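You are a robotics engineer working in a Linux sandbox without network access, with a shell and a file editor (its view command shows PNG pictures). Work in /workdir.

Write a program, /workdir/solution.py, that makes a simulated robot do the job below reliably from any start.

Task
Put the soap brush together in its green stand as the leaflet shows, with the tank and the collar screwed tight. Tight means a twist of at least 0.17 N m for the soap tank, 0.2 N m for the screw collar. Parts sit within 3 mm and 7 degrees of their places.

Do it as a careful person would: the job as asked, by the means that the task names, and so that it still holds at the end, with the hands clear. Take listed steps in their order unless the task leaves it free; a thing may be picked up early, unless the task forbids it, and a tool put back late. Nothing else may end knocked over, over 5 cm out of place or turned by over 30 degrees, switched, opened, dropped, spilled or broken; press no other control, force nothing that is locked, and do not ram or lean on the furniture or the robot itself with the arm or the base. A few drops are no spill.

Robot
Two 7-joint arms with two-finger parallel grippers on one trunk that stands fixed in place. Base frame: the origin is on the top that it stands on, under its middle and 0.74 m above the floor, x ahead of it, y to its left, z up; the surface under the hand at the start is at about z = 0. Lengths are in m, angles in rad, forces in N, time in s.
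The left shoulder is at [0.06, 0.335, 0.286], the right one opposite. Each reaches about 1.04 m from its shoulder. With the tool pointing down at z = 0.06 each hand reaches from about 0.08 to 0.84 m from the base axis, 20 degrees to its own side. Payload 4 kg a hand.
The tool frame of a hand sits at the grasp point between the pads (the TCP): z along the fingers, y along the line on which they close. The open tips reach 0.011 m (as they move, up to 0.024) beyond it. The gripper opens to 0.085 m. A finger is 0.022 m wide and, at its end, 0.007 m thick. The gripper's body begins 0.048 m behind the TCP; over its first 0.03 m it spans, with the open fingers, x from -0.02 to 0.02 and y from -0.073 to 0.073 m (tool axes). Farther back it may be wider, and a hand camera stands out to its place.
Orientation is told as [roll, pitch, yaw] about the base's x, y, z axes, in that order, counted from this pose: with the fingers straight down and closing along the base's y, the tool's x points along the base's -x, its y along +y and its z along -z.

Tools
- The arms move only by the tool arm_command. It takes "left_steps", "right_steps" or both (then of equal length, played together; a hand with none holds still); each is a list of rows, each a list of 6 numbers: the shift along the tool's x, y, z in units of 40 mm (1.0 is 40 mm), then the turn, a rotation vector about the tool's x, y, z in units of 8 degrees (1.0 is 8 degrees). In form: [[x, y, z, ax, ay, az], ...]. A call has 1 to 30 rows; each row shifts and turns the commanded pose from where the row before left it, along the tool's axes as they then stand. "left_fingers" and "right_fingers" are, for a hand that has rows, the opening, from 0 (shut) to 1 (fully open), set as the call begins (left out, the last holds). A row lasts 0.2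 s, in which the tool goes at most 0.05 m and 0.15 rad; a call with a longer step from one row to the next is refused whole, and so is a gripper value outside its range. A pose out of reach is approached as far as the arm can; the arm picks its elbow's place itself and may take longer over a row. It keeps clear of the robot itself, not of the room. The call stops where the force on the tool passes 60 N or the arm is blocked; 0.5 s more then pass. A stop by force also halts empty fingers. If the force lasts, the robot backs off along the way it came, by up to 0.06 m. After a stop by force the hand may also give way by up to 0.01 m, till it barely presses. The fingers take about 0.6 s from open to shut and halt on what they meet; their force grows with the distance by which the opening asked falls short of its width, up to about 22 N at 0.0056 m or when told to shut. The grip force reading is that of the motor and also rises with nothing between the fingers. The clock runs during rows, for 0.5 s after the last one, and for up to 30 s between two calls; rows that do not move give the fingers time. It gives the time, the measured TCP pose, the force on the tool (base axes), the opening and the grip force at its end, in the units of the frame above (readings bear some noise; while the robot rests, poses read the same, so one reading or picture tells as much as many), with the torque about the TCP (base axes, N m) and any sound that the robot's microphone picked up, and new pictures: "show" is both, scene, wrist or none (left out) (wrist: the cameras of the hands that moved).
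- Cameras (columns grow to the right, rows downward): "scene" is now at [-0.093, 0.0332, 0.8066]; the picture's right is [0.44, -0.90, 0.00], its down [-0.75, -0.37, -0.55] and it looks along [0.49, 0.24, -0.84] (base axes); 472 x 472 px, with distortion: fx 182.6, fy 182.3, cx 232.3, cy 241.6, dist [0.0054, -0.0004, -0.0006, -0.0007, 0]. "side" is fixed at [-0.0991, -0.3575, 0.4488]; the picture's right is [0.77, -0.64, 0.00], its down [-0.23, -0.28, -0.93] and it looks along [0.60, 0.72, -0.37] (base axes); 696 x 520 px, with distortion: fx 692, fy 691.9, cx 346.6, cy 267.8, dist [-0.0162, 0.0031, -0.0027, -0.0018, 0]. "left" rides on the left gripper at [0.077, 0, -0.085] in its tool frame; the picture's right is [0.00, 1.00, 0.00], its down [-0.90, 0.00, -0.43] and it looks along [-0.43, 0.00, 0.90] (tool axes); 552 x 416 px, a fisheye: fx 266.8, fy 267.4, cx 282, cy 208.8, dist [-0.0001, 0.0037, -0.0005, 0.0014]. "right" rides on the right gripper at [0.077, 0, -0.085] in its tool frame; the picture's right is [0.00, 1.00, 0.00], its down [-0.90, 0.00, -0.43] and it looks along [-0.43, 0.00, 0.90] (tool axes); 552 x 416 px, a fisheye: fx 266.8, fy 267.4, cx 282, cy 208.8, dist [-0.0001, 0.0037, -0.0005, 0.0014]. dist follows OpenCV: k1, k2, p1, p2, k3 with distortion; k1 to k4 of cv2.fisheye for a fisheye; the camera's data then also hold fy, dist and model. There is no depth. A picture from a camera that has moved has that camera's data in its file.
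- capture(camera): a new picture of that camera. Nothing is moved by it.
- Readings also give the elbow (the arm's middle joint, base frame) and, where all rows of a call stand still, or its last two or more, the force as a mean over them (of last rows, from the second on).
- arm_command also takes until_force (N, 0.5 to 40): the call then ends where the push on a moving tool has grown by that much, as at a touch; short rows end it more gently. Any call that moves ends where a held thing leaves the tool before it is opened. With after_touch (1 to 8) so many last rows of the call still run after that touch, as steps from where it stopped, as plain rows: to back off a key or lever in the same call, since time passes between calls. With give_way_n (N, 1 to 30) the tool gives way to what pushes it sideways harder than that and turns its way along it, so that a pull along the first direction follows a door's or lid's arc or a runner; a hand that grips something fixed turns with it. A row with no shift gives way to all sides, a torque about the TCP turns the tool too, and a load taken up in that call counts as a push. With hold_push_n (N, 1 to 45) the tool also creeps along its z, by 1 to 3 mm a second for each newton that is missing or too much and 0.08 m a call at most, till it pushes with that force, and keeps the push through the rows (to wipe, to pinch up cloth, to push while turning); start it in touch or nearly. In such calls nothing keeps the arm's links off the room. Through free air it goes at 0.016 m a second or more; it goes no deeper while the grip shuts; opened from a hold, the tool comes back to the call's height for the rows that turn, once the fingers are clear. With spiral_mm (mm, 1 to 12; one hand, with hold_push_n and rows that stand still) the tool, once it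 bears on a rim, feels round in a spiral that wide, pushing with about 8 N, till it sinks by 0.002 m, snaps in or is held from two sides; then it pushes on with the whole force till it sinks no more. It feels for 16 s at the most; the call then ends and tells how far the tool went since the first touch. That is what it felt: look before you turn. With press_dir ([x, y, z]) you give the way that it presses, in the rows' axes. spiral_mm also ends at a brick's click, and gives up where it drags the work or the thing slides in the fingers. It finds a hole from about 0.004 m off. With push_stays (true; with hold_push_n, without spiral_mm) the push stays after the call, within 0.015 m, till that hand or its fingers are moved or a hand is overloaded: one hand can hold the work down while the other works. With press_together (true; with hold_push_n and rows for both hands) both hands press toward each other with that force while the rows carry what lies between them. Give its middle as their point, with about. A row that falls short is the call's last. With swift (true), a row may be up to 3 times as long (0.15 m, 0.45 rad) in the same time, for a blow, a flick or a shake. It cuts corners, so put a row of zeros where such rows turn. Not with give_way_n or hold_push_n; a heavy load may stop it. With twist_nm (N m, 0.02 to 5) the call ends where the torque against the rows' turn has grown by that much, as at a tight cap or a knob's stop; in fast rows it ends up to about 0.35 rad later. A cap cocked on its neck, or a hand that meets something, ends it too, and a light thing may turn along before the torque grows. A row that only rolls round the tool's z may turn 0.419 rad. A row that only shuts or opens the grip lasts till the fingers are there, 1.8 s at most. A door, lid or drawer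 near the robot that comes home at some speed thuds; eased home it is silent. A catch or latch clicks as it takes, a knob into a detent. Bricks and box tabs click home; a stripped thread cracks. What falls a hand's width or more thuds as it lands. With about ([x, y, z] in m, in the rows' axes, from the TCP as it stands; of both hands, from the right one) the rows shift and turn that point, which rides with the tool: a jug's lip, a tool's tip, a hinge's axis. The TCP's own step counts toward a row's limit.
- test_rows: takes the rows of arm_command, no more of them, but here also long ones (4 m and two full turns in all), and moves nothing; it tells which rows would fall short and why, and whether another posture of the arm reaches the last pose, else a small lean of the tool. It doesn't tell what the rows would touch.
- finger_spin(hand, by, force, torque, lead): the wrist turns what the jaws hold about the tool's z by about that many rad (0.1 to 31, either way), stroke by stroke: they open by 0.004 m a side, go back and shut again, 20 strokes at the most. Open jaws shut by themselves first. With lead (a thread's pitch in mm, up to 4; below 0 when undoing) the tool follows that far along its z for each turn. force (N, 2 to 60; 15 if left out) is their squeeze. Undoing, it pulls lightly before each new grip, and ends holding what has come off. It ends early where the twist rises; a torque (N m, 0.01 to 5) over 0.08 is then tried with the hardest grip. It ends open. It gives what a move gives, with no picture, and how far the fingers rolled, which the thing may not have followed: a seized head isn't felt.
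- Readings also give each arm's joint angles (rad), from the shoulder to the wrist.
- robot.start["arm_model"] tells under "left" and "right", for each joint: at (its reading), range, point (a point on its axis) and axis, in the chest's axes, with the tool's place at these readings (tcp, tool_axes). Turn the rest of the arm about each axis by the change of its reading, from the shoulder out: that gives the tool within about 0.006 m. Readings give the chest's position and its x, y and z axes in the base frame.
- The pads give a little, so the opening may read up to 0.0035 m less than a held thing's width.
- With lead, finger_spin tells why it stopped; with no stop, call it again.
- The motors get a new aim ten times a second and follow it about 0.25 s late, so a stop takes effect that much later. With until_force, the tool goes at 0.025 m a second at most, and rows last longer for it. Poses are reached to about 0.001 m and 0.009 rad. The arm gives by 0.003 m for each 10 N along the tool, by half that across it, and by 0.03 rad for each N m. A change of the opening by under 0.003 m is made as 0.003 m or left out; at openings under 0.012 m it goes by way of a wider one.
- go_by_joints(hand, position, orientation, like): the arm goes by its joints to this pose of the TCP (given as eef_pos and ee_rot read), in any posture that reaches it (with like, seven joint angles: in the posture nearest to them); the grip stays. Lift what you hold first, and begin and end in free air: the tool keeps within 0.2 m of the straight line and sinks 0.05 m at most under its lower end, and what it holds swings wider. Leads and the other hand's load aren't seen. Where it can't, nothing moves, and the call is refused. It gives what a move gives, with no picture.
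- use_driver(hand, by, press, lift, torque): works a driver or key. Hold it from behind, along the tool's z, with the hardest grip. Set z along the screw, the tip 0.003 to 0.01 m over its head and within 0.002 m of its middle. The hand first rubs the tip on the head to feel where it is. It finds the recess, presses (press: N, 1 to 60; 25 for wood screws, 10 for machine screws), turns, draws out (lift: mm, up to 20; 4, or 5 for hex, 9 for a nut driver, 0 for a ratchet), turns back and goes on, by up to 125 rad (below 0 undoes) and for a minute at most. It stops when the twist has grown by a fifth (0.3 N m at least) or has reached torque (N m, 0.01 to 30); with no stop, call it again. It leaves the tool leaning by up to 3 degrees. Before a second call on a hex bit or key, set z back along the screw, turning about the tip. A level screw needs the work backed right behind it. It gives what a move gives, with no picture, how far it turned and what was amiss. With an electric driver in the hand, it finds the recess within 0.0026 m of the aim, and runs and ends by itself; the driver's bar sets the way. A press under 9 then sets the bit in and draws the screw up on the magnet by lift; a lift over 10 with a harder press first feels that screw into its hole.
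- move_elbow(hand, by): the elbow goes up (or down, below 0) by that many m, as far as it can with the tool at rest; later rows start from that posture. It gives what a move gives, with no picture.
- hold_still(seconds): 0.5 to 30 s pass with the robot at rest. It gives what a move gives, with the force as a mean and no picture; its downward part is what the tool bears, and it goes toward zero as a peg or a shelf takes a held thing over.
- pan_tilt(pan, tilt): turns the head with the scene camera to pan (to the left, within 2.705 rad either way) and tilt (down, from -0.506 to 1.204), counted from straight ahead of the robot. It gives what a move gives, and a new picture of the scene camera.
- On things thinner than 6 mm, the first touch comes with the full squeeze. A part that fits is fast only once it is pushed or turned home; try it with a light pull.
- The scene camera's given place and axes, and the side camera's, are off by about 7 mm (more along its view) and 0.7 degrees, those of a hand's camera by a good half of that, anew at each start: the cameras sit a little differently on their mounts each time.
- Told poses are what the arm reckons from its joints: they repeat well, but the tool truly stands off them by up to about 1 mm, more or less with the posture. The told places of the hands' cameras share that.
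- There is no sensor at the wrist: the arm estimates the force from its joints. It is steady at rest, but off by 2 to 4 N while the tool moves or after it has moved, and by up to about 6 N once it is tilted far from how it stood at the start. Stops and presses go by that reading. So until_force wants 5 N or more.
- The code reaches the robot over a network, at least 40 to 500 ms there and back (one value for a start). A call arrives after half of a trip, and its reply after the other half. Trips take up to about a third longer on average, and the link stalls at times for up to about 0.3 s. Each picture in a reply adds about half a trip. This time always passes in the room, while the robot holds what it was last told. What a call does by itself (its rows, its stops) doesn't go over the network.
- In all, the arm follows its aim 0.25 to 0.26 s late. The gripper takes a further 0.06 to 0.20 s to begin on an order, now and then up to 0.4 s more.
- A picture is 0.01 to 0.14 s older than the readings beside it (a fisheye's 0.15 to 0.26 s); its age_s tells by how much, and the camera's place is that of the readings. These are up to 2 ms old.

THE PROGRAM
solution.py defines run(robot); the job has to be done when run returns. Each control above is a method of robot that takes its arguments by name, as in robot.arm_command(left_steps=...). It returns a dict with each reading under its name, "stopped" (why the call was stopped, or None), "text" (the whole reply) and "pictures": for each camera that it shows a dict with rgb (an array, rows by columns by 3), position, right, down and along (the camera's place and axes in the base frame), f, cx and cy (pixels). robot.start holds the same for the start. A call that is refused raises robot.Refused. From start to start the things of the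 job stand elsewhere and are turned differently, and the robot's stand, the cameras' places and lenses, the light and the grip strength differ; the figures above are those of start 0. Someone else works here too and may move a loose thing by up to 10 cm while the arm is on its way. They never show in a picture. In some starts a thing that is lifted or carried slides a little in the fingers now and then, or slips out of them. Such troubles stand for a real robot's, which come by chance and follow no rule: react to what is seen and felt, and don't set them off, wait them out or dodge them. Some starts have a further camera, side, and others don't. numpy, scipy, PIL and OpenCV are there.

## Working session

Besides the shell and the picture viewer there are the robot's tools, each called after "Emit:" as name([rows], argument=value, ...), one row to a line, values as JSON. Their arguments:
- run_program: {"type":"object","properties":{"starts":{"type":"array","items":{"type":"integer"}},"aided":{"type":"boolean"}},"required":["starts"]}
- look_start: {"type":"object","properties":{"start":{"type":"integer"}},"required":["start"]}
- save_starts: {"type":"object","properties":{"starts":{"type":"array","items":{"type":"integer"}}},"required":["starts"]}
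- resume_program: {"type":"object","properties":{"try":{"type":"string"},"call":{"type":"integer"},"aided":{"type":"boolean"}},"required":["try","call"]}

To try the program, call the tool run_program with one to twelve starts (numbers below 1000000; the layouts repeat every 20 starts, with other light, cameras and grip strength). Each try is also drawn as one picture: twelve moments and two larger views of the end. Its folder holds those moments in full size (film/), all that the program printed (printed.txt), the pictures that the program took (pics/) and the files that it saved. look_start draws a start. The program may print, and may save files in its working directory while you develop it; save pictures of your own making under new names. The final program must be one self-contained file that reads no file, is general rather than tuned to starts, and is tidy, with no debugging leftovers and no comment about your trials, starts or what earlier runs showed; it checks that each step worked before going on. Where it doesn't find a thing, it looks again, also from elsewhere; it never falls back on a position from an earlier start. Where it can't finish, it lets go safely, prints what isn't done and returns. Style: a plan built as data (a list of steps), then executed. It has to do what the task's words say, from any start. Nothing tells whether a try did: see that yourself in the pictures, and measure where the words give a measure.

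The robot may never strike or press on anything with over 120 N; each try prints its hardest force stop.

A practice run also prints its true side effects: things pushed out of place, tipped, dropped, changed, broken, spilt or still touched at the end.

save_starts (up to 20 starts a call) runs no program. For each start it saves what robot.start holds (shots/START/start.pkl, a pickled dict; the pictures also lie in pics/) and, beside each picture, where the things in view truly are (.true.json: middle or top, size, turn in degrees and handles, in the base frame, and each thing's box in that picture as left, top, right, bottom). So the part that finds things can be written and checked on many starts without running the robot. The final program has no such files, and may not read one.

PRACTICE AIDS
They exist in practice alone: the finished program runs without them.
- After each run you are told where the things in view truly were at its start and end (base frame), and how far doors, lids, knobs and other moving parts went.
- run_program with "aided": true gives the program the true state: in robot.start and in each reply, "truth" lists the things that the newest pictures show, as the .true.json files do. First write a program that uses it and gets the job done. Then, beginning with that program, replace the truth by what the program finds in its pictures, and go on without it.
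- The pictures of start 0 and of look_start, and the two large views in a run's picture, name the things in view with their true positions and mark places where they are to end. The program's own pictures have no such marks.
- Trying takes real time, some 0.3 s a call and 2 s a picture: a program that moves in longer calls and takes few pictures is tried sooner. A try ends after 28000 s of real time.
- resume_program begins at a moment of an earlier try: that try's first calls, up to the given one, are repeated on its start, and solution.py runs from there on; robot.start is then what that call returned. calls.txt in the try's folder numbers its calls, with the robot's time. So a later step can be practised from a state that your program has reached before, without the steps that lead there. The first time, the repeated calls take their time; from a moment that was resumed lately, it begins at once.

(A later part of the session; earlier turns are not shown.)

Emit:
run_program(starts=[136,137,138,139,140,141,142,143,144,145,146,147], aided=true)

```text
start 136: the program ran to its end; ended at 3707 s after 1461 calls; force stops 0; side effects: none; picture: runs/041_start136/film.png
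truly, at the start (base frame, m): brush stand middle [0.428, 0.189, 0.011], turned -76.0 degrees; bristle head middle [0.276, 0.151, 0.019], turned -173.0 degrees; soap valve middle [0.338, 0.299, 0.013], turned -56.0 degrees; pump spring middle [0.311, 0.094, 0.013], turned -35.0 degrees; pump piston middle [0.391, 0.057, 0.014], turned -125.0 degrees; pump button middle [0.29, 0.031, 0.01], turned 69.0 degrees; soap tank middle [0.217, -0.028, 0.026], turned 97.0 degrees; screw collar middle [0.476, 0.032, 0.007], turned -117.0 degrees; pesto dip middle [0.534, 0.475, 0.024], turned -90.0 degrees; caddy divider middle [0.328, -0.193, 0.081], turned 0.0 degrees; olive slice middle [0.411, 0.51, 0.021], turned -90.0 degrees; garlic dip middle [0.494, 0.545, 0.024], turned -90.0 degrees; serving board middle [0.429, 0.51, 0.005], turned -90.0 degrees; plate hoop middle [0.328, -0.223, 0.052], turned -90.0 degrees; salami slice middle [0.329, 0.51, 0.021], turned -90.0 degrees; leaflet middle [0.632, 0.12, 0.133], turned -90.0 degrees
truly, at the end (base frame, m): brush stand middle [0.428, 0.189, 0.011], turned -76.0 degrees; bristle head middle [0.429, 0.189, 0.025], turned -142.0 degrees; soap valve middle [0.429, 0.19, 0.047], turned -61.0 degrees; pump spring middle [0.43, 0.189, 0.063], turned -33.0 degrees; pump piston middle [0.43, 0.189, 0.08], turned -110.0 degrees; pump button middle [0.29, 0.031, 0.01], turned 69.0 degrees; soap tank middle [0.217, -0.028, 0.026], turned 97.0 degrees; screw collar middle [0.476, 0.032, 0.007], turned -117.0 degrees; plate hoop middle [0.328, -0.373, 0.052], turned -90.0 degrees; plate hoop middle [0.328, -0.343, 0.052], turned -90.0 degrees; plate hoop middle [0.328, -0.313, 0.052], turned -90.0 degrees; plate hoop middle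 [0.328, -0.283, 0.052], turned -90.0 degrees; drainer base middle [0.373, -0.575, 0.016], turned -90.0 degrees; salami slice middle [0.329, 0.51, 0.021], turned -90.0 degrees; plate hoop middle [0.328, -0.253, 0.052], turned -90.0 degrees; long rail middle [0.226, -0.41, 0.005], turned -90.0 degrees
52 Setback: the soap valve is not where it stood.
145 Setback: the pump piston is not seen in its place.
470 Setback: the soap valve is nowhere to be seen.
809 Setback: the soap valve is nowhere to be seen.
1139 Setback: the soap valve is nowhere to be seen.
1455 Setback: the soap valve is nowhere to be seen.
1461 Not done: fit the soap valve, fit the pump spring, fit the pump piston, fit the soap tank, screw the soap tank, fit the pump button, fit the screw collar, screw the screw collar.
1461 t=3706 wall=2727

start 137: the program ran to its end; ended at 650 s after 350 calls; force stops 0; side effects: none; picture: runs/041_start137/film.png
truly, at the start (base frame, m): brush stand middle [0.462, 0.207, 0.011], turned -2.0 degrees; bristle head middle [0.275, 0.308, 0.019], turned 91.0 degrees; soap valve middle [0.329, 0.091, 0.013], turned 39.0 degrees; pump spring middle [0.275, 0.016, 0.013], turned 145.0 degrees; pump piston middle [0.41, 0.077, 0.014], turned 50.0 degrees; pump button middle [0.339, -0.124, 0.01], turned 47.0 degrees; soap tank middle [0.398, -0.01, 0.026], turned -85.0 degrees; screw collar middle [0.483, 0.121, 0.007], turned -79.0 degrees; caddy divider middle [0.328, -0.193, 0.081], turned 0.0 degrees; pesto dip middle [0.534, 0.475, 0.024], turned -90.0 degrees; plate hoop middle [0.328, -0.223, 0.052], turned -90.0 degrees; plate hoop middle [0.328, -0.253, 0.052], turned -90.0 degrees; garlic dip middle [0.494, 0.545, 0.024], turned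 -90.0 degrees; olive slice middle [0.411, 0.51, 0.021], turned -90.0 degrees; serving board middle [0.429, 0.51, 0.005], turned -90.0 degrees; plate hoop middle [0.328, -0.283, 0.052], turned -90.0 degrees
truly, at the end (base frame, m): brush stand middle [0.462, 0.207, 0.011], turned -2.0 degrees; bristle head middle [0.461, 0.208, 0.025], turned 76.0 degrees; soap valve middle [0.461, 0.209, 0.047], turned 53.0 degrees; pump spring middle [0.461, 0.209, 0.063], turned -171.0 degrees; pump piston middle [0.461, 0.209, 0.08], turned 76.0 degrees; pump button middle [0.461, 0.208, 0.096], turned 57.0 degrees; soap tank middle [0.461, 0.208, 0.06], turned -55.0 degrees; screw collar middle [0.461, 0.208, 0.086], turned -86.0 degrees; plate hoop middle [0.328, -0.373, 0.052], turned -90.0 degrees; plate hoop middle [0.328, -0.343, 0.052], turned -90.0 degrees; plate hoop middle [0.328, -0.313, 0.052], turned -90.0 degrees; plate hoop middle [0.328, -0.283, 0.052], turned -90.0 degrees; salami slice middle [0.329, 0.51, 0.021], turned -90.0 degrees; drainer base middle [0.373, -0.575, 0.016], turned -90.0 degrees; olive slice middle [0.411, 0.51, 0.021], turned -90.0 degrees; long rail middle [0.226, -0.41, 0.005], turned -90.0 degrees
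61 Setback: the bristle head is not where it stood.
350 The brush is put together and screwed tight.
350 t=650 wall=902

start 138: the program ran to its end; ended at 692 s after 350 calls; force stops 0; side effects: none; picture: runs/041_start138/film.png
truly, at the start (base frame, m): brush stand middle [0.119, 0.077, 0.011], turned 180.0 degrees; bristle head middle [0.453, 0.317, 0.019], turned -66.0 degrees; soap valve middle [0.309, 0.189, 0.013], turned 85.0 degrees; pump spring middle [0.427, 0.191, 0.013], turned 118.0 degrees; pump piston middle [0.294, -0.034, 0.014], turned 89.0 degrees; pump button middle [0.41, 0.019, 0.01], turned -78.0 degrees; soap tank middle [0.299, 0.063, 0.026], turned 176.0 degrees; screw collar middle [0.318, 0.244, 0.007], turned -89.0 degrees; pesto dip middle [0.534, 0.475, 0.024], turned -90.0 degrees; olive slice middle [0.411, 0.51, 0.021], turned -90.0 degrees; garlic dip middle [0.494, 0.545, 0.024], turned -90.0 degrees; caddy divider middle [0.328, -0.193, 0.081], turned 0.0 degrees; serving board middle [0.429, 0.51, 0.005], turned -90.0 degrees; salami slice middle [0.329, 0.51, 0.021], turned -90.0 degrees; plate hoop middle [0.328, -0.223, 0.052], turned -90.0 degrees; leaflet middle [0.62, 0.057, 0.133], turned -87.0 degrees
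truly, at the end (base frame, m): brush stand middle [0.119, 0.076, 0.011], turned 179.0 degrees; bristle head middle [0.118, 0.075, 0.025], turned -141.0 degrees; soap valve middle [0.118, 0.075, 0.047], turned 68.0 degrees; pump spring middle [0.117, 0.074, 0.063], turned 55.0 degrees; pump piston middle [0.118, 0.074, 0.08], turned 74.0 degrees; pump button middle [0.117, 0.075, 0.096], turned -110.0 degrees; soap tank middle [0.118, 0.075, 0.06], turned 116.0 degrees; screw collar middle [0.118, 0.075, 0.086], turned -146.0 degrees; plate hoop middle [0.328, -0.373, 0.052], turned -90.0 degrees; plate hoop middle [0.328, -0.343, 0.052], turned -90.0 degrees; plate hoop middle [0.328, -0.313, 0.052], turned -90.0 degrees; plate hoop middle [0.328, -0.283, 0.052], turned -90.0 degrees; salami slice middle [0.329, 0.51, 0.021], turned -90.0 degrees; drainer base middle [0.373, -0.575, 0.016], turned -90.0 degrees; olive slice middle [0.411, 0.51, 0.021], turned -90.0 degrees; plate hoop middle [0.328, -0.253, 0.052], turned -90.0 degrees
109 Setback: the bristle head is not where it stood.
350 The brush is put together and screwed tight.
350 t=692 wall=1004

start 139: the program ran to its end; ended at 695 s after 377 calls; force stops 0; side effects: none; picture: runs/041_start139/film.png
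truly, at the start (base frame, m): brush stand middle [0.285, 0.288, 0.011], turned -47.0 degrees; bristle head middle [0.339, -0.02, 0.019], turned 76.0 degrees; soap valve middle [0.482, 0.168, 0.013], turned 7.0 degrees; pump spring middle [0.482, 0.036, 0.013], turned 110.0 degrees; pump piston middle [0.354, 0.145, 0.014], turned 39.0 degrees; pump button middle [0.417, 0.25, 0.01], turned -18.0 degrees; soap tank middle [0.283, 0.158, 0.026], turned 16.0 degrees; screw collar middle [0.433, 0.093, 0.007], turned -88.0 degrees; garlic dip middle [0.494, 0.545, 0.024], turned -90.0 degrees; olive slice middle [0.411, 0.51, 0.021], turned -90.0 degrees; serving board middle [0.429, 0.51, 0.005], turned -90.0 degrees; salami slice middle [0.329, 0.51, 0.021], turned -90.0 degrees; pesto dip middle [0.534, 0.475, 0.024], turned -90.0 degrees; caddy divider middle [0.328, -0.193, 0.081], turned 0.0 degrees; leaflet middle [0.676, 0.82, 0.145], turned -90.0 degrees; plate hoop middle [0.328, -0.223, 0.052], turned -90.0 degrees
truly, at the end (base frame, m): brush stand middle [0.285, 0.288, 0.011], turned -47.0 degrees; bristle head middle [0.286, 0.288, 0.025], turned 90.0 degrees; soap valve middle [0.287, 0.289, 0.047], turned 21.0 degrees; pump spring middle [0.286, 0.288, 0.063], turned 139.0 degrees; pump piston middle [0.286, 0.288, 0.08], turned 53.0 degrees; pump button middle [0.286, 0.288, 0.096], turned -11.0 degrees; soap tank middle [0.286, 0.288, 0.06], turned 19.0 degrees; screw collar middle [0.286, 0.288, 0.086], turned -76.0 degrees; plate hoop middle [0.328, -0.373, 0.052], turned -90.0 degrees; plate hoop middle [0.328, -0.343, 0.052], turned -90.0 degrees; plate hoop middle [0.328, -0.313, 0.052], turned -90.0 degrees; plate hoop middle [0.328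, -0.283, 0.052], turned -90.0 degrees; salami slice middle [0.329, 0.51, 0.021], turned -90.0 degrees; drainer base middle [0.373, -0.575, 0.016], turned -90.0 degrees; olive slice middle [0.411, 0.51, 0.021], turned -90.0 degrees; long rail middle [0.226, -0.41, 0.005], turned -90.0 degrees
41 Setback: the bristle head has slid in the fingers.
130 Setback: the bristle head is not where it stood.
377 The brush is put together and screwed tight.
377 t=695 wall=964

start 140: the program ran to its end; ended at 701 s after 364 calls; force stops 0; side effects: none; picture: runs/041_start140/film.png
truly, at the start (base frame, m): brush stand middle [0.35, 0.363, 0.011], turned 145.0 degrees; bristle head middle [0.213, 0.323, 0.019], turned 25.0 degrees; soap valve middle [0.331, 0.054, 0.013], turned -149.0 degrees; pump spring middle [0.197, 0.191, 0.013], turned 69.0 degrees; pump piston middle [0.44, 0.313, 0.014], turned -111.0 degrees; pump button middle [0.383, 0.204, 0.01], turned 48.0 degrees; soap tank middle [0.409, 0.106, 0.026], turned -127.0 degrees; screw collar middle [0.305, 0.244, 0.007], turned -36.0 degrees; caddy divider middle [0.328, -0.143, 0.081], turned 0.0 degrees; plate hoop middle [0.328, -0.173, 0.052], turned -90.0 degrees; olive slice middle [0.411, 0.56, 0.021], turned -90.0 degrees; salami slice middle [0.329, 0.56, 0.021], turned -90.0 degrees; pesto dip middle [0.534, 0.525, 0.024], turned -90.0 degrees; serving board middle [0.429, 0.56, 0.005], turned -90.0 degrees; plate hoop middle [0.328, -0.203, 0.052], turned -90.0 degrees; garlic dip middle [0.494, 0.595, 0.024], turned -90.0 degrees
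truly, at the end (base frame, m): brush stand middle [0.352, 0.365, 0.011], turned 145.0 degrees; bristle head middle [0.353, 0.366, 0.025], turned 7.0 degrees; soap valve middle [0.353, 0.366, 0.047], turned -104.0 degrees; pump spring middle [0.354, 0.367, 0.063], turned 51.0 degrees; pump piston middle [0.353, 0.366, 0.08], turned -124.0 degrees; pump button middle [0.354, 0.366, 0.096], turned 77.0 degrees; soap tank middle [0.353, 0.366, 0.06], turned -95.0 degrees; screw collar middle [0.353, 0.366, 0.086], turned -12.0 degrees; plate hoop middle [0.328, -0.323, 0.052], turned -90.0 degrees; salami slice middle [0.329, 0.56, 0.021], turned -90.0 degrees; plate hoop middle [0.328, -0.293, 0.052], turned -90.0 degrees; drainer base middle [0.373, -0.525, 0.016], turned -90.0 degrees; olive slice middle [0.411, 0.56, 0.021], turned -90.0 degrees; plate hoop middle [0.328, -0.263, 0.052], turned -90.0 degrees; garlic dip middle [0.494, 0.595, 0.024], turned -90.0 degrees; serving board middle [0.429, 0.56, 0.005], turned -90.0 degrees
230 Setback: the soap tank is not where it stood.
234 Setback: the left hand fell short of its aim (stopped in row 13 (left hand): the held thing left the tool; the commanded pose is now the measured one).
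364 The brush is put together and screwed tight.
364 t=701 wall=952

start 141: the program ran to its end; ended at 1243 s after 521 calls; force stops 0; side effects: none; picture: runs/041_start141/film.png
truly, at the start (base frame, m): brush stand middle [0.356, 0.03, 0.011], turned 89.0 degrees; bristle head middle [0.363, 0.286, 0.019], turned 152.0 degrees; soap valve middle [0.434, 0.127, 0.013], turned -74.0 degrees; pump spring middle [0.233, 0.137, 0.013], turned -22.0 degrees; pump piston middle [0.391, 0.127, 0.014], turned 34.0 degrees; pump button middle [0.264, 0.062, 0.01], turned -56.0 degrees; soap tank middle [0.199, -0.014, 0.026], turned 46.0 degrees; screw collar middle [0.397, -0.071, 0.007], turned -70.0 degrees; caddy divider middle [0.328, -0.193, 0.081], turned 0.0 degrees; plate hoop middle [0.328, -0.223, 0.052], turned -90.0 degrees; plate hoop middle [0.328, -0.253, 0.052], turned -90.0 degrees; leaflet middle [0.611, 0.09, 0.133], turned -89.0 degrees; plate hoop middle [0.328, -0.283, 0.052], turned -90.0 degrees; plate hoop middle [0.328, -0.313, 0.052], turned -90.0 degrees; short rail middle [0.458, -0.285, 0.005], turned -90.0 degrees; short rail middle [0.51, -0.285, 0.005], turned -90.0 degrees
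truly, at the end (base frame, m): brush stand middle [0.356, 0.031, 0.011], turned 89.0 degrees; bristle head middle [0.357, 0.032, 0.025], turned -96.0 degrees; soap valve middle [0.357, 0.032, 0.047], turned -77.0 degrees; pump spring middle [0.356, 0.033, 0.063], turned -52.0 degrees; pump piston middle [0.357, 0.032, 0.08], turned 33.0 degrees; pump button middle [0.357, 0.032, 0.096], turned -71.0 degrees; soap tank middle [0.357, 0.032, 0.06], turned 27.0 degrees; screw collar middle [0.357, 0.032, 0.086], turned -95.0 degrees; plate hoop middle [0.328, -0.373, 0.052], turned -90.0 degrees; plate hoop middle [0.328, -0.343, 0.052], turned -90.0 degrees; plate hoop middle [0.328, -0.313, 0.052], turned -90.0 degrees; plate hoop middle [0.328, -0.283, 0.052], turned -90.0 degrees; salami slice middle [0.329, 0.51, 0.021], turned -90.0 degrees; drainer base middle [0.373, -0.575, 0.016], turned -90.0 degrees; olive slice middle [0.411, 0.51, 0.021], turned -90.0 degrees; plate hoop middle [0.328, -0.253, 0.052], turned -90.0 degrees
42 Setback: the stand is not where it stood.
102 Setback: the bristle head is not where it stood.
148 Setback: the bristle head is not where it stood.
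521 The brush is put together and screwed tight.
521 t=1242 wall=1354

start 142: the program ran to its end; ended at 1036 s after 567 calls; force stops 0; side effects: none; picture: runs/041_start142/film.png
truly, at the start (base frame, m): brush stand middle [0.22, 0.286, 0.011], turned 130.0 degrees; bristle head middle [0.313, 0.113, 0.019], turned 70.0 degrees; soap valve middle [0.326, 0.222, 0.013], turned 168.0 degrees; pump spring middle [0.458, 0.253, 0.013], turned 158.0 degrees; pump piston middle [0.358, 0.029, 0.014], turned 142.0 degrees; pump button middle [0.228, 0.046, 0.01], turned 50.0 degrees; soap tank middle [0.418, 0.144, 0.026], turned -173.0 degrees; screw collar middle [0.245, -0.106, 0.007], turned -90.0 degrees; caddy divider middle [0.328, -0.193, 0.081], turned 0.0 degrees; garlic dip middle [0.494, 0.545, 0.024], turned -90.0 degrees; leaflet middle [0.633, 0.115, 0.133], turned -90.0 degrees; olive slice middle [0.411, 0.51, 0.021], turned -90.0 degrees; plate hoop middle [0.328, -0.223, 0.052], turned -90.0 degrees; serving board middle [0.429, 0.51, 0.005], turned -90.0 degrees; salami slice middle [0.329, 0.51, 0.021], turned -90.0 degrees; pesto dip middle [0.534, 0.475, 0.024], turned -90.0 degrees
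truly, at the end (base frame, m): brush stand middle [0.22, 0.286, 0.011], turned 130.0 degrees; bristle head middle [0.22, 0.287, 0.025], turned 81.0 degrees; soap valve middle [0.22, 0.287, 0.047], turned 178.0 degrees; pump spring middle [0.22, 0.288, 0.063], turned -173.0 degrees; pump piston middle [0.22, 0.287, 0.08], turned 170.0 degrees; pump button middle [0.219, 0.287, 0.096], turned 137.0 degrees; soap tank middle [0.22, 0.287, 0.06], turned -132.0 degrees; screw collar middle [0.22, 0.287, 0.086], turned -73.0 degrees; plate hoop middle [0.328, -0.373, 0.052], turned -90.0 degrees; plate hoop middle [0.328, -0.343, 0.052], turned -90.0 degrees; plate hoop middle [0.328, -0.313, 0.052], turned -90.0 degrees; plate hoop middle [0.328, -0.283, 0.052], turned -90.0 degrees; salami slice middle [0.329, 0.51, 0.021], turned -90.0 degrees; drainer base middle [0.373, -0.575, 0.016], turned -90.0 degrees; olive slice middle [0.411, 0.51, 0.021], turned -90.0 degrees; plate hoop middle [0.328, -0.253, 0.052], turned -90.0 degrees
104 Setback: the bristle head is not where it stood.
283 Setback: the pump button is not where it stood.
341 Setback: the right hand fell short of its aim (stopped in row 2 (right hand): the held thing left the tool; the commanded pose is now the measured one).
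567 The brush is put together and screwed tight.
567 t=1036 wall=1268

start 143: the program ran to its end; ended at 821 s after 386 calls; force stops 0; side effects: none; picture: runs/041_start143/film.png
truly, at the start (base frame, m): brush stand middle [0.364, 0.137, 0.011], turned 129.0 degrees; bristle head middle [0.482, 0.302, 0.019], turned 69.0 degrees; soap valve middle [0.367, 0.303, 0.013], turned -83.0 degrees; pump spring middle [0.269, 0.08, 0.013], turned -114.0 degrees; pump piston middle [0.243, 0.189, 0.014], turned -60.0 degrees; pump button middle [0.443, -0.129, 0.01], turned -62.0 degrees; soap tank middle [0.271, 0.006, 0.026], turned 73.0 degrees; screw collar middle [0.492, 0.195, 0.007], turned 78.0 degrees; caddy divider middle [0.328, -0.193, 0.081], turned 0.0 degrees; pesto dip middle [0.534, 0.475, 0.024], turned -90.0 degrees; olive slice middle [0.411, 0.51, 0.021], turned -90.0 degrees; garlic dip middle [0.494, 0.545, 0.024], turned -90.0 degrees; serving board middle [0.429, 0.51, 0.005], turned -90.0 degrees; salami slice middle [0.329, 0.51, 0.021], turned -90.0 degrees; plate hoop middle [0.328, -0.223, 0.052], turned -90.0 degrees; leaflet middle [0.637, 0.11, 0.133], turned -90.0 degrees
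truly, at the end (base frame, m): brush stand middle [0.358, 0.14, 0.011], turned 129.0 degrees; bristle head middle [0.348, 0.144, 0.047], turned 87.0 degrees; soap valve middle [0.369, 0.143, 0.047], turned -92.0 degrees; pump spring middle [0.386, 0.142, 0.046], turned -92.0 degrees; pump piston middle [0.403, 0.141, 0.047], turned -91.0 degrees; pump button middle [0.41, 0.102, 0.01], turned -51.0 degrees; soap tank middle [0.383, 0.142, 0.047], turned 87.0 degrees; screw collar middle [0.492, 0.195, 0.007], turned 78.0 degrees; plate hoop middle [0.328, -0.373, 0.052], turned -90.0 degrees; plate hoop middle [0.328, -0.343, 0.052], turned -90.0 degrees; plate hoop middle [0.328, -0.313, 0.052], turned -90.0 degrees; plate hoop middle [0.328, -0.283, 0.052], turned -90.0 degrees; salami slice middle [0.329, 0.51, 0.021], turned -90.0 degrees; drainer base middle [0.373, -0.575, 0.016], turned -90.0 degrees; olive slice middle [0.411, 0.51, 0.021], turned -90.0 degrees; plate hoop middle [0.328, -0.253, 0.052], turned -90.0 degrees
36 Setback: the left hand fell short of its aim (stopped in row 5 (left hand): the held thing left the tool; the commanded pose is now the measured one).
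242 Setback: the soap tank is not where it stood.
246 Setback: the right hand fell short of its aim (out of reach).
293 Setback: the stand is nowhere to be seen.
324 Setback: the stand is nowhere to be seen.
353 Setback: the stand is nowhere to be seen.
384 Setback: the stand is nowhere to be seen.
386 Not done: fit the pump button, fit the screw collar, screw the screw collar.
386 t=821 wall=882

start 144: the program ran to its end; ended at 1050 s after 559 calls; force stops 0; side effects: none; picture: runs/041_start144/film.png
truly, at the start (base frame, m): brush stand middle [0.27, 0.118, 0.011], turned 27.0 degrees; bristle head middle [0.379, 0.408, 0.019], turned 62.0 degrees; soap valve middle [0.221, 0.345, 0.013], turned -18.0 degrees; pump spring middle [0.156, 0.234, 0.013], turned 108.0 degrees; pump piston middle [0.319, 0.243, 0.014], turned 102.0 degrees; pump button middle [0.361, 0.135, 0.01], turned -84.0 degrees; soap tank middle [0.381, 0.275, 0.026], turned 74.0 degrees; screw collar middle [0.465, 0.099, 0.007], turned 15.0 degrees; olive slice middle [0.411, 0.61, 0.021], turned -90.0 degrees; garlic dip middle [0.494, 0.645, 0.024], turned -90.0 degrees; pesto dip middle [0.534, 0.575, 0.024], turned -90.0 degrees; serving board middle [0.429, 0.61, 0.005], turned -90.0 degrees; salami slice middle [0.329, 0.61, 0.021], turned -90.0 degrees; caddy divider middle [0.328, -0.093, 0.081], turned 0.0 degrees; plate hoop middle [0.328, -0.123, 0.052], turned -90.0 degrees; plate hoop middle [0.328, -0.153, 0.052], turned -90.0 degrees
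truly, at the end (base frame, m): brush stand middle [0.27, 0.118, 0.011], turned 27.0 degrees; bristle head middle [0.269, 0.117, 0.025], turned -62.0 degrees; soap valve middle [0.268, 0.117, 0.047], turned -33.0 degrees; pump spring middle [0.269, 0.117, 0.063], turned 99.0 degrees; pump piston middle [0.269, 0.117, 0.08], turned 103.0 degrees; pump button middle [0.269, 0.118, 0.096], turned -102.0 degrees; soap tank middle [0.269, 0.117, 0.06], turned 69.0 degrees; screw collar middle [0.269, 0.117, 0.086], turned -30.0 degrees; salami slice middle [0.329, 0.61, 0.021], turned -90.0 degrees; olive slice middle [0.411, 0.61, 0.021], turned -90.0 degrees; drainer base middle [0.373, -0.475, 0.016], turned -90.0 degrees; plate hoop middle [0.328, -0.273, 0.052], turned -90.0 degrees; serving board middle [0.429, 0.61, 0.005], turned -90.0 degrees; garlic dip middle [0.494, 0.645, 0.024], turned -90.0 degrees; plate hoop middle [0.328, -0.243, 0.052], turned -90.0 degrees; pesto dip middle [0.534, 0.575, 0.024], turned -90.0 degrees
36 Setback: the left hand fell short of its aim (stopped in row 2 (left hand): the held thing left the tool; the commanded pose is now the measured one).
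106 Setback: the soap tank is not where it stood.
214 Setback: the bristle head is not where it stood.
286 Setback: the pump spring has slid in the fingers.
559 The brush is put together and screwed tight.
559 t=1050 wall=1232

start 145: the program ran to its end; ended at 660 s after 346 calls; force stops 0; side effects: none; picture: runs/041_start145/film.png
truly, at the start (base frame, m): brush stand middle [0.194, 0.067, 0.011], turned -75.0 degrees; bristle head middle [0.332, 0.272, 0.019], turned 37.0 degrees; soap valve middle [0.206, 0.195, 0.013], turned 69.0 degrees; pump spring middle [0.376, 0.148, 0.013], turned 133.0 degrees; pump piston middle [0.507, 0.273, 0.014], turned 105.0 degrees; pump button middle [0.475, 0.173, 0.01], turned -105.0 degrees; soap tank middle [0.272, -0.083, 0.026], turned -35.0 degrees; screw collar middle [0.284, 0.16, 0.007], turned -135.0 degrees; caddy divider middle [0.328, -0.193, 0.081], turned 0.0 degrees; plate hoop middle [0.328, -0.223, 0.052], turned -90.0 degrees; leaflet middle [0.637, 0.11, 0.133], turned -90.0 degrees; plate hoop middle [0.328, -0.253, 0.052], turned -90.0 degrees; pesto dip middle [0.534, 0.475, 0.024], turned -90.0 degrees; olive slice middle [0.411, 0.51, 0.021], turned -90.0 degrees; garlic dip middle [0.494, 0.545, 0.024], turned -90.0 degrees; plate hoop middle [0.328, -0.283, 0.052], turned -90.0 degrees
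truly, at the end (base frame, m): brush stand middle [0.194, 0.067, 0.011], turned -75.0 degrees; bristle head middle [0.194, 0.068, 0.025], turned -7.0 degrees; soap valve middle [0.194, 0.068, 0.047], turned 71.0 degrees; pump spring middle [0.194, 0.069, 0.063], turned 149.0 degrees; pump piston middle [0.194, 0.069, 0.08], turned 135.0 degrees; pump button middle [0.194, 0.068, 0.096], turned -150.0 degrees; soap tank middle [0.194, 0.068, 0.06], turned -20.0 degrees; screw collar middle [0.194, 0.068, 0.086], turned -161.0 degrees; plate hoop middle [0.328, -0.373, 0.052], turned -90.0 degrees; plate hoop middle [0.328, -0.343, 0.052], turned -90.0 degrees; plate hoop middle [0.328, -0.313, 0.052], turned -90.0 degrees; plate hoop middle [0.328, -0.283, 0.052], turned -90.0 degrees; salami slice middle [0.329, 0.51, 0.021], turned -90.0 degrees; drainer base middle [0.373, -0.575, 0.016], turned -90.0 degrees; olive slice middle [0.411, 0.51, 0.021], turned -90.0 degrees; long rail middle [0.226, -0.41, 0.005], turned -90.0 degrees
40 Setback: the stand is not where it stood.
346 The brush is put together and screwed tight.
346 t=660 wall=928

start 146: the program ran to its end; ended at 712 s after 394 calls; force stops 0; side effects: none; picture: runs/041_start146/film.png
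truly, at the start (base frame, m): brush stand middle [0.376, 0.261, 0.011], turned -146.0 degrees; bristle head middle [0.384, 0.135, 0.019], turned 70.0 degrees; soap valve middle [0.547, 0.413, 0.013], turned 152.0 degrees; pump spring middle [0.262, 0.09, 0.013], turned -19.0 degrees; pump piston middle [0.32, 0.063, 0.014], turned 144.0 degrees; pump button middle [0.4, 0.048, 0.01], turned 111.0 degrees; soap tank middle [0.15, 0.225, 0.026], turned 86.0 degrees; screw collar middle [0.252, 0.27, 0.007], turned 9.0 degrees; caddy divider middle [0.328, -0.143, 0.081], turned 0.0 degrees; olive slice middle [0.411, 0.56, 0.021], turned -90.0 degrees; leaflet middle [0.599, 0.14, 0.133], turned -86.0 degrees; plate hoop middle [0.328, -0.173, 0.052], turned -90.0 degrees; salami slice middle [0.329, 0.56, 0.021], turned -90.0 degrees; serving board middle [0.429, 0.56, 0.005], turned -90.0 degrees; pesto dip middle [0.534, 0.525, 0.024], turned -90.0 degrees; garlic dip middle [0.494, 0.595, 0.024], turned -90.0 degrees
truly, at the end (base frame, m): brush stand middle [0.369, 0.265, 0.011], turned -146.0 degrees; bristle head middle [0.37, 0.265, 0.025], turned 99.0 degrees; soap valve middle [0.37, 0.264, 0.047], turned 127.0 degrees; pump spring middle [0.37, 0.264, 0.063], turned 114.0 degrees; pump piston middle [0.37, 0.264, 0.08], turned 175.0 degrees; pump button middle [0.37, 0.265, 0.096], turned 124.0 degrees; soap tank middle [0.37, 0.265, 0.06], turned 70.0 degrees; screw collar middle [0.37, 0.265, 0.086], turned -18.0 degrees; plate hoop middle [0.328, -0.323, 0.052], turned -90.0 degrees; salami slice middle [0.329, 0.56, 0.021], turned -90.0 degrees; plate hoop middle [0.328, -0.293, 0.052], turned -90.0 degrees; drainer base middle [0.373, -0.525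, 0.016], turned -90.0 degrees; olive slice middle [0.411, 0.56, 0.021], turned -90.0 degrees; plate hoop middle [0.328, -0.263, 0.052], turned -90.0 degrees; garlic dip middle [0.494, 0.595, 0.024], turned -90.0 degrees; serving board middle [0.429, 0.56, 0.005], turned -90.0 degrees
75 Setback: the bristle head is not where it stood.
394 The brush is put together and screwed tight.
394 t=712 wall=978

start 147: the program ran to its end; ended at 767 s after 417 calls; force stops 0; side effects: none; picture: runs/041_start147/film.png
truly, at the start (base frame, m): brush stand middle [0.151, 0.018, 0.011], turned -176.0 degrees; bristle head middle [0.362, 0.094, 0.019], turned 46.0 degrees; soap valve middle [0.322, 0.285, 0.013], turned -150.0 degrees; pump spring middle [0.448, 0.137, 0.013], turned -73.0 degrees; pump piston middle [0.36, 0.258, 0.014], turned -84.0 degrees; pump button middle [0.277, -0.026, 0.01], turned 101.0 degrees; soap tank middle [0.416, -0.012, 0.026], turned -8.0 degrees; screw collar middle [0.368, 0.187, 0.007], turned -66.0 degrees; garlic dip middle [0.494, 0.545, 0.024], turned -90.0 degrees; pesto dip middle [0.534, 0.475, 0.024], turned -90.0 degrees; olive slice middle [0.411, 0.51, 0.021], turned -90.0 degrees; serving board middle [0.429, 0.51, 0.005], turned -90.0 degrees; salami slice middle [0.329, 0.51, 0.021], turned -90.0 degrees; leaflet middle [0.599, 0.064, 0.133], turned -84.0 degrees; caddy divider middle [0.328, -0.193, 0.081], turned 0.0 degrees; plate hoop middle [0.328, -0.223, 0.052], turned -90.0 degrees
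truly, at the end (base frame, m): brush stand middle [0.151, 0.017, 0.011], turned -176.0 degrees; bristle head middle [0.151, 0.016, 0.025], turned 16.0 degrees; soap valve middle [0.151, 0.015, 0.047], turned 147.0 degrees; pump spring middle [0.15, 0.015, 0.063], turned -117.0 degrees; pump piston middle [0.151, 0.015, 0.08], turned -68.0 degrees; pump button middle [0.15, 0.016, 0.096], turned 116.0 degrees; soap tank middle [0.151, 0.016, 0.06], turned -23.0 degrees; screw collar middle [0.151, 0.016, 0.086], turned -64.0 degrees; plate hoop middle [0.328, -0.373, 0.052], turned -90.0 degrees; plate hoop middle [0.328, -0.343, 0.052], turned -90.0 degrees; plate hoop middle [0.328, -0.313, 0.052], turned -90.0 degrees; plate hoop middle [0.328, -0.283, 0.052], turned -90.0 degrees; salami slice middle [0.329, 0.51, 0.021], turned -90.0 degrees; drainer base middle [0.373, -0.575, 0.016], turned -90.0 degrees; olive slice middle [0.411, 0.51, 0.021], turned -90.0 degrees; plate hoop middle [0.328, -0.253, 0.052], turned -90.0 degrees
81 Setback: the pump piston is not where it stood.
162 Setback: the bristle head is not where it stood.
417 The brush is put together and screwed tight.
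417 t=767 wall=1039
```

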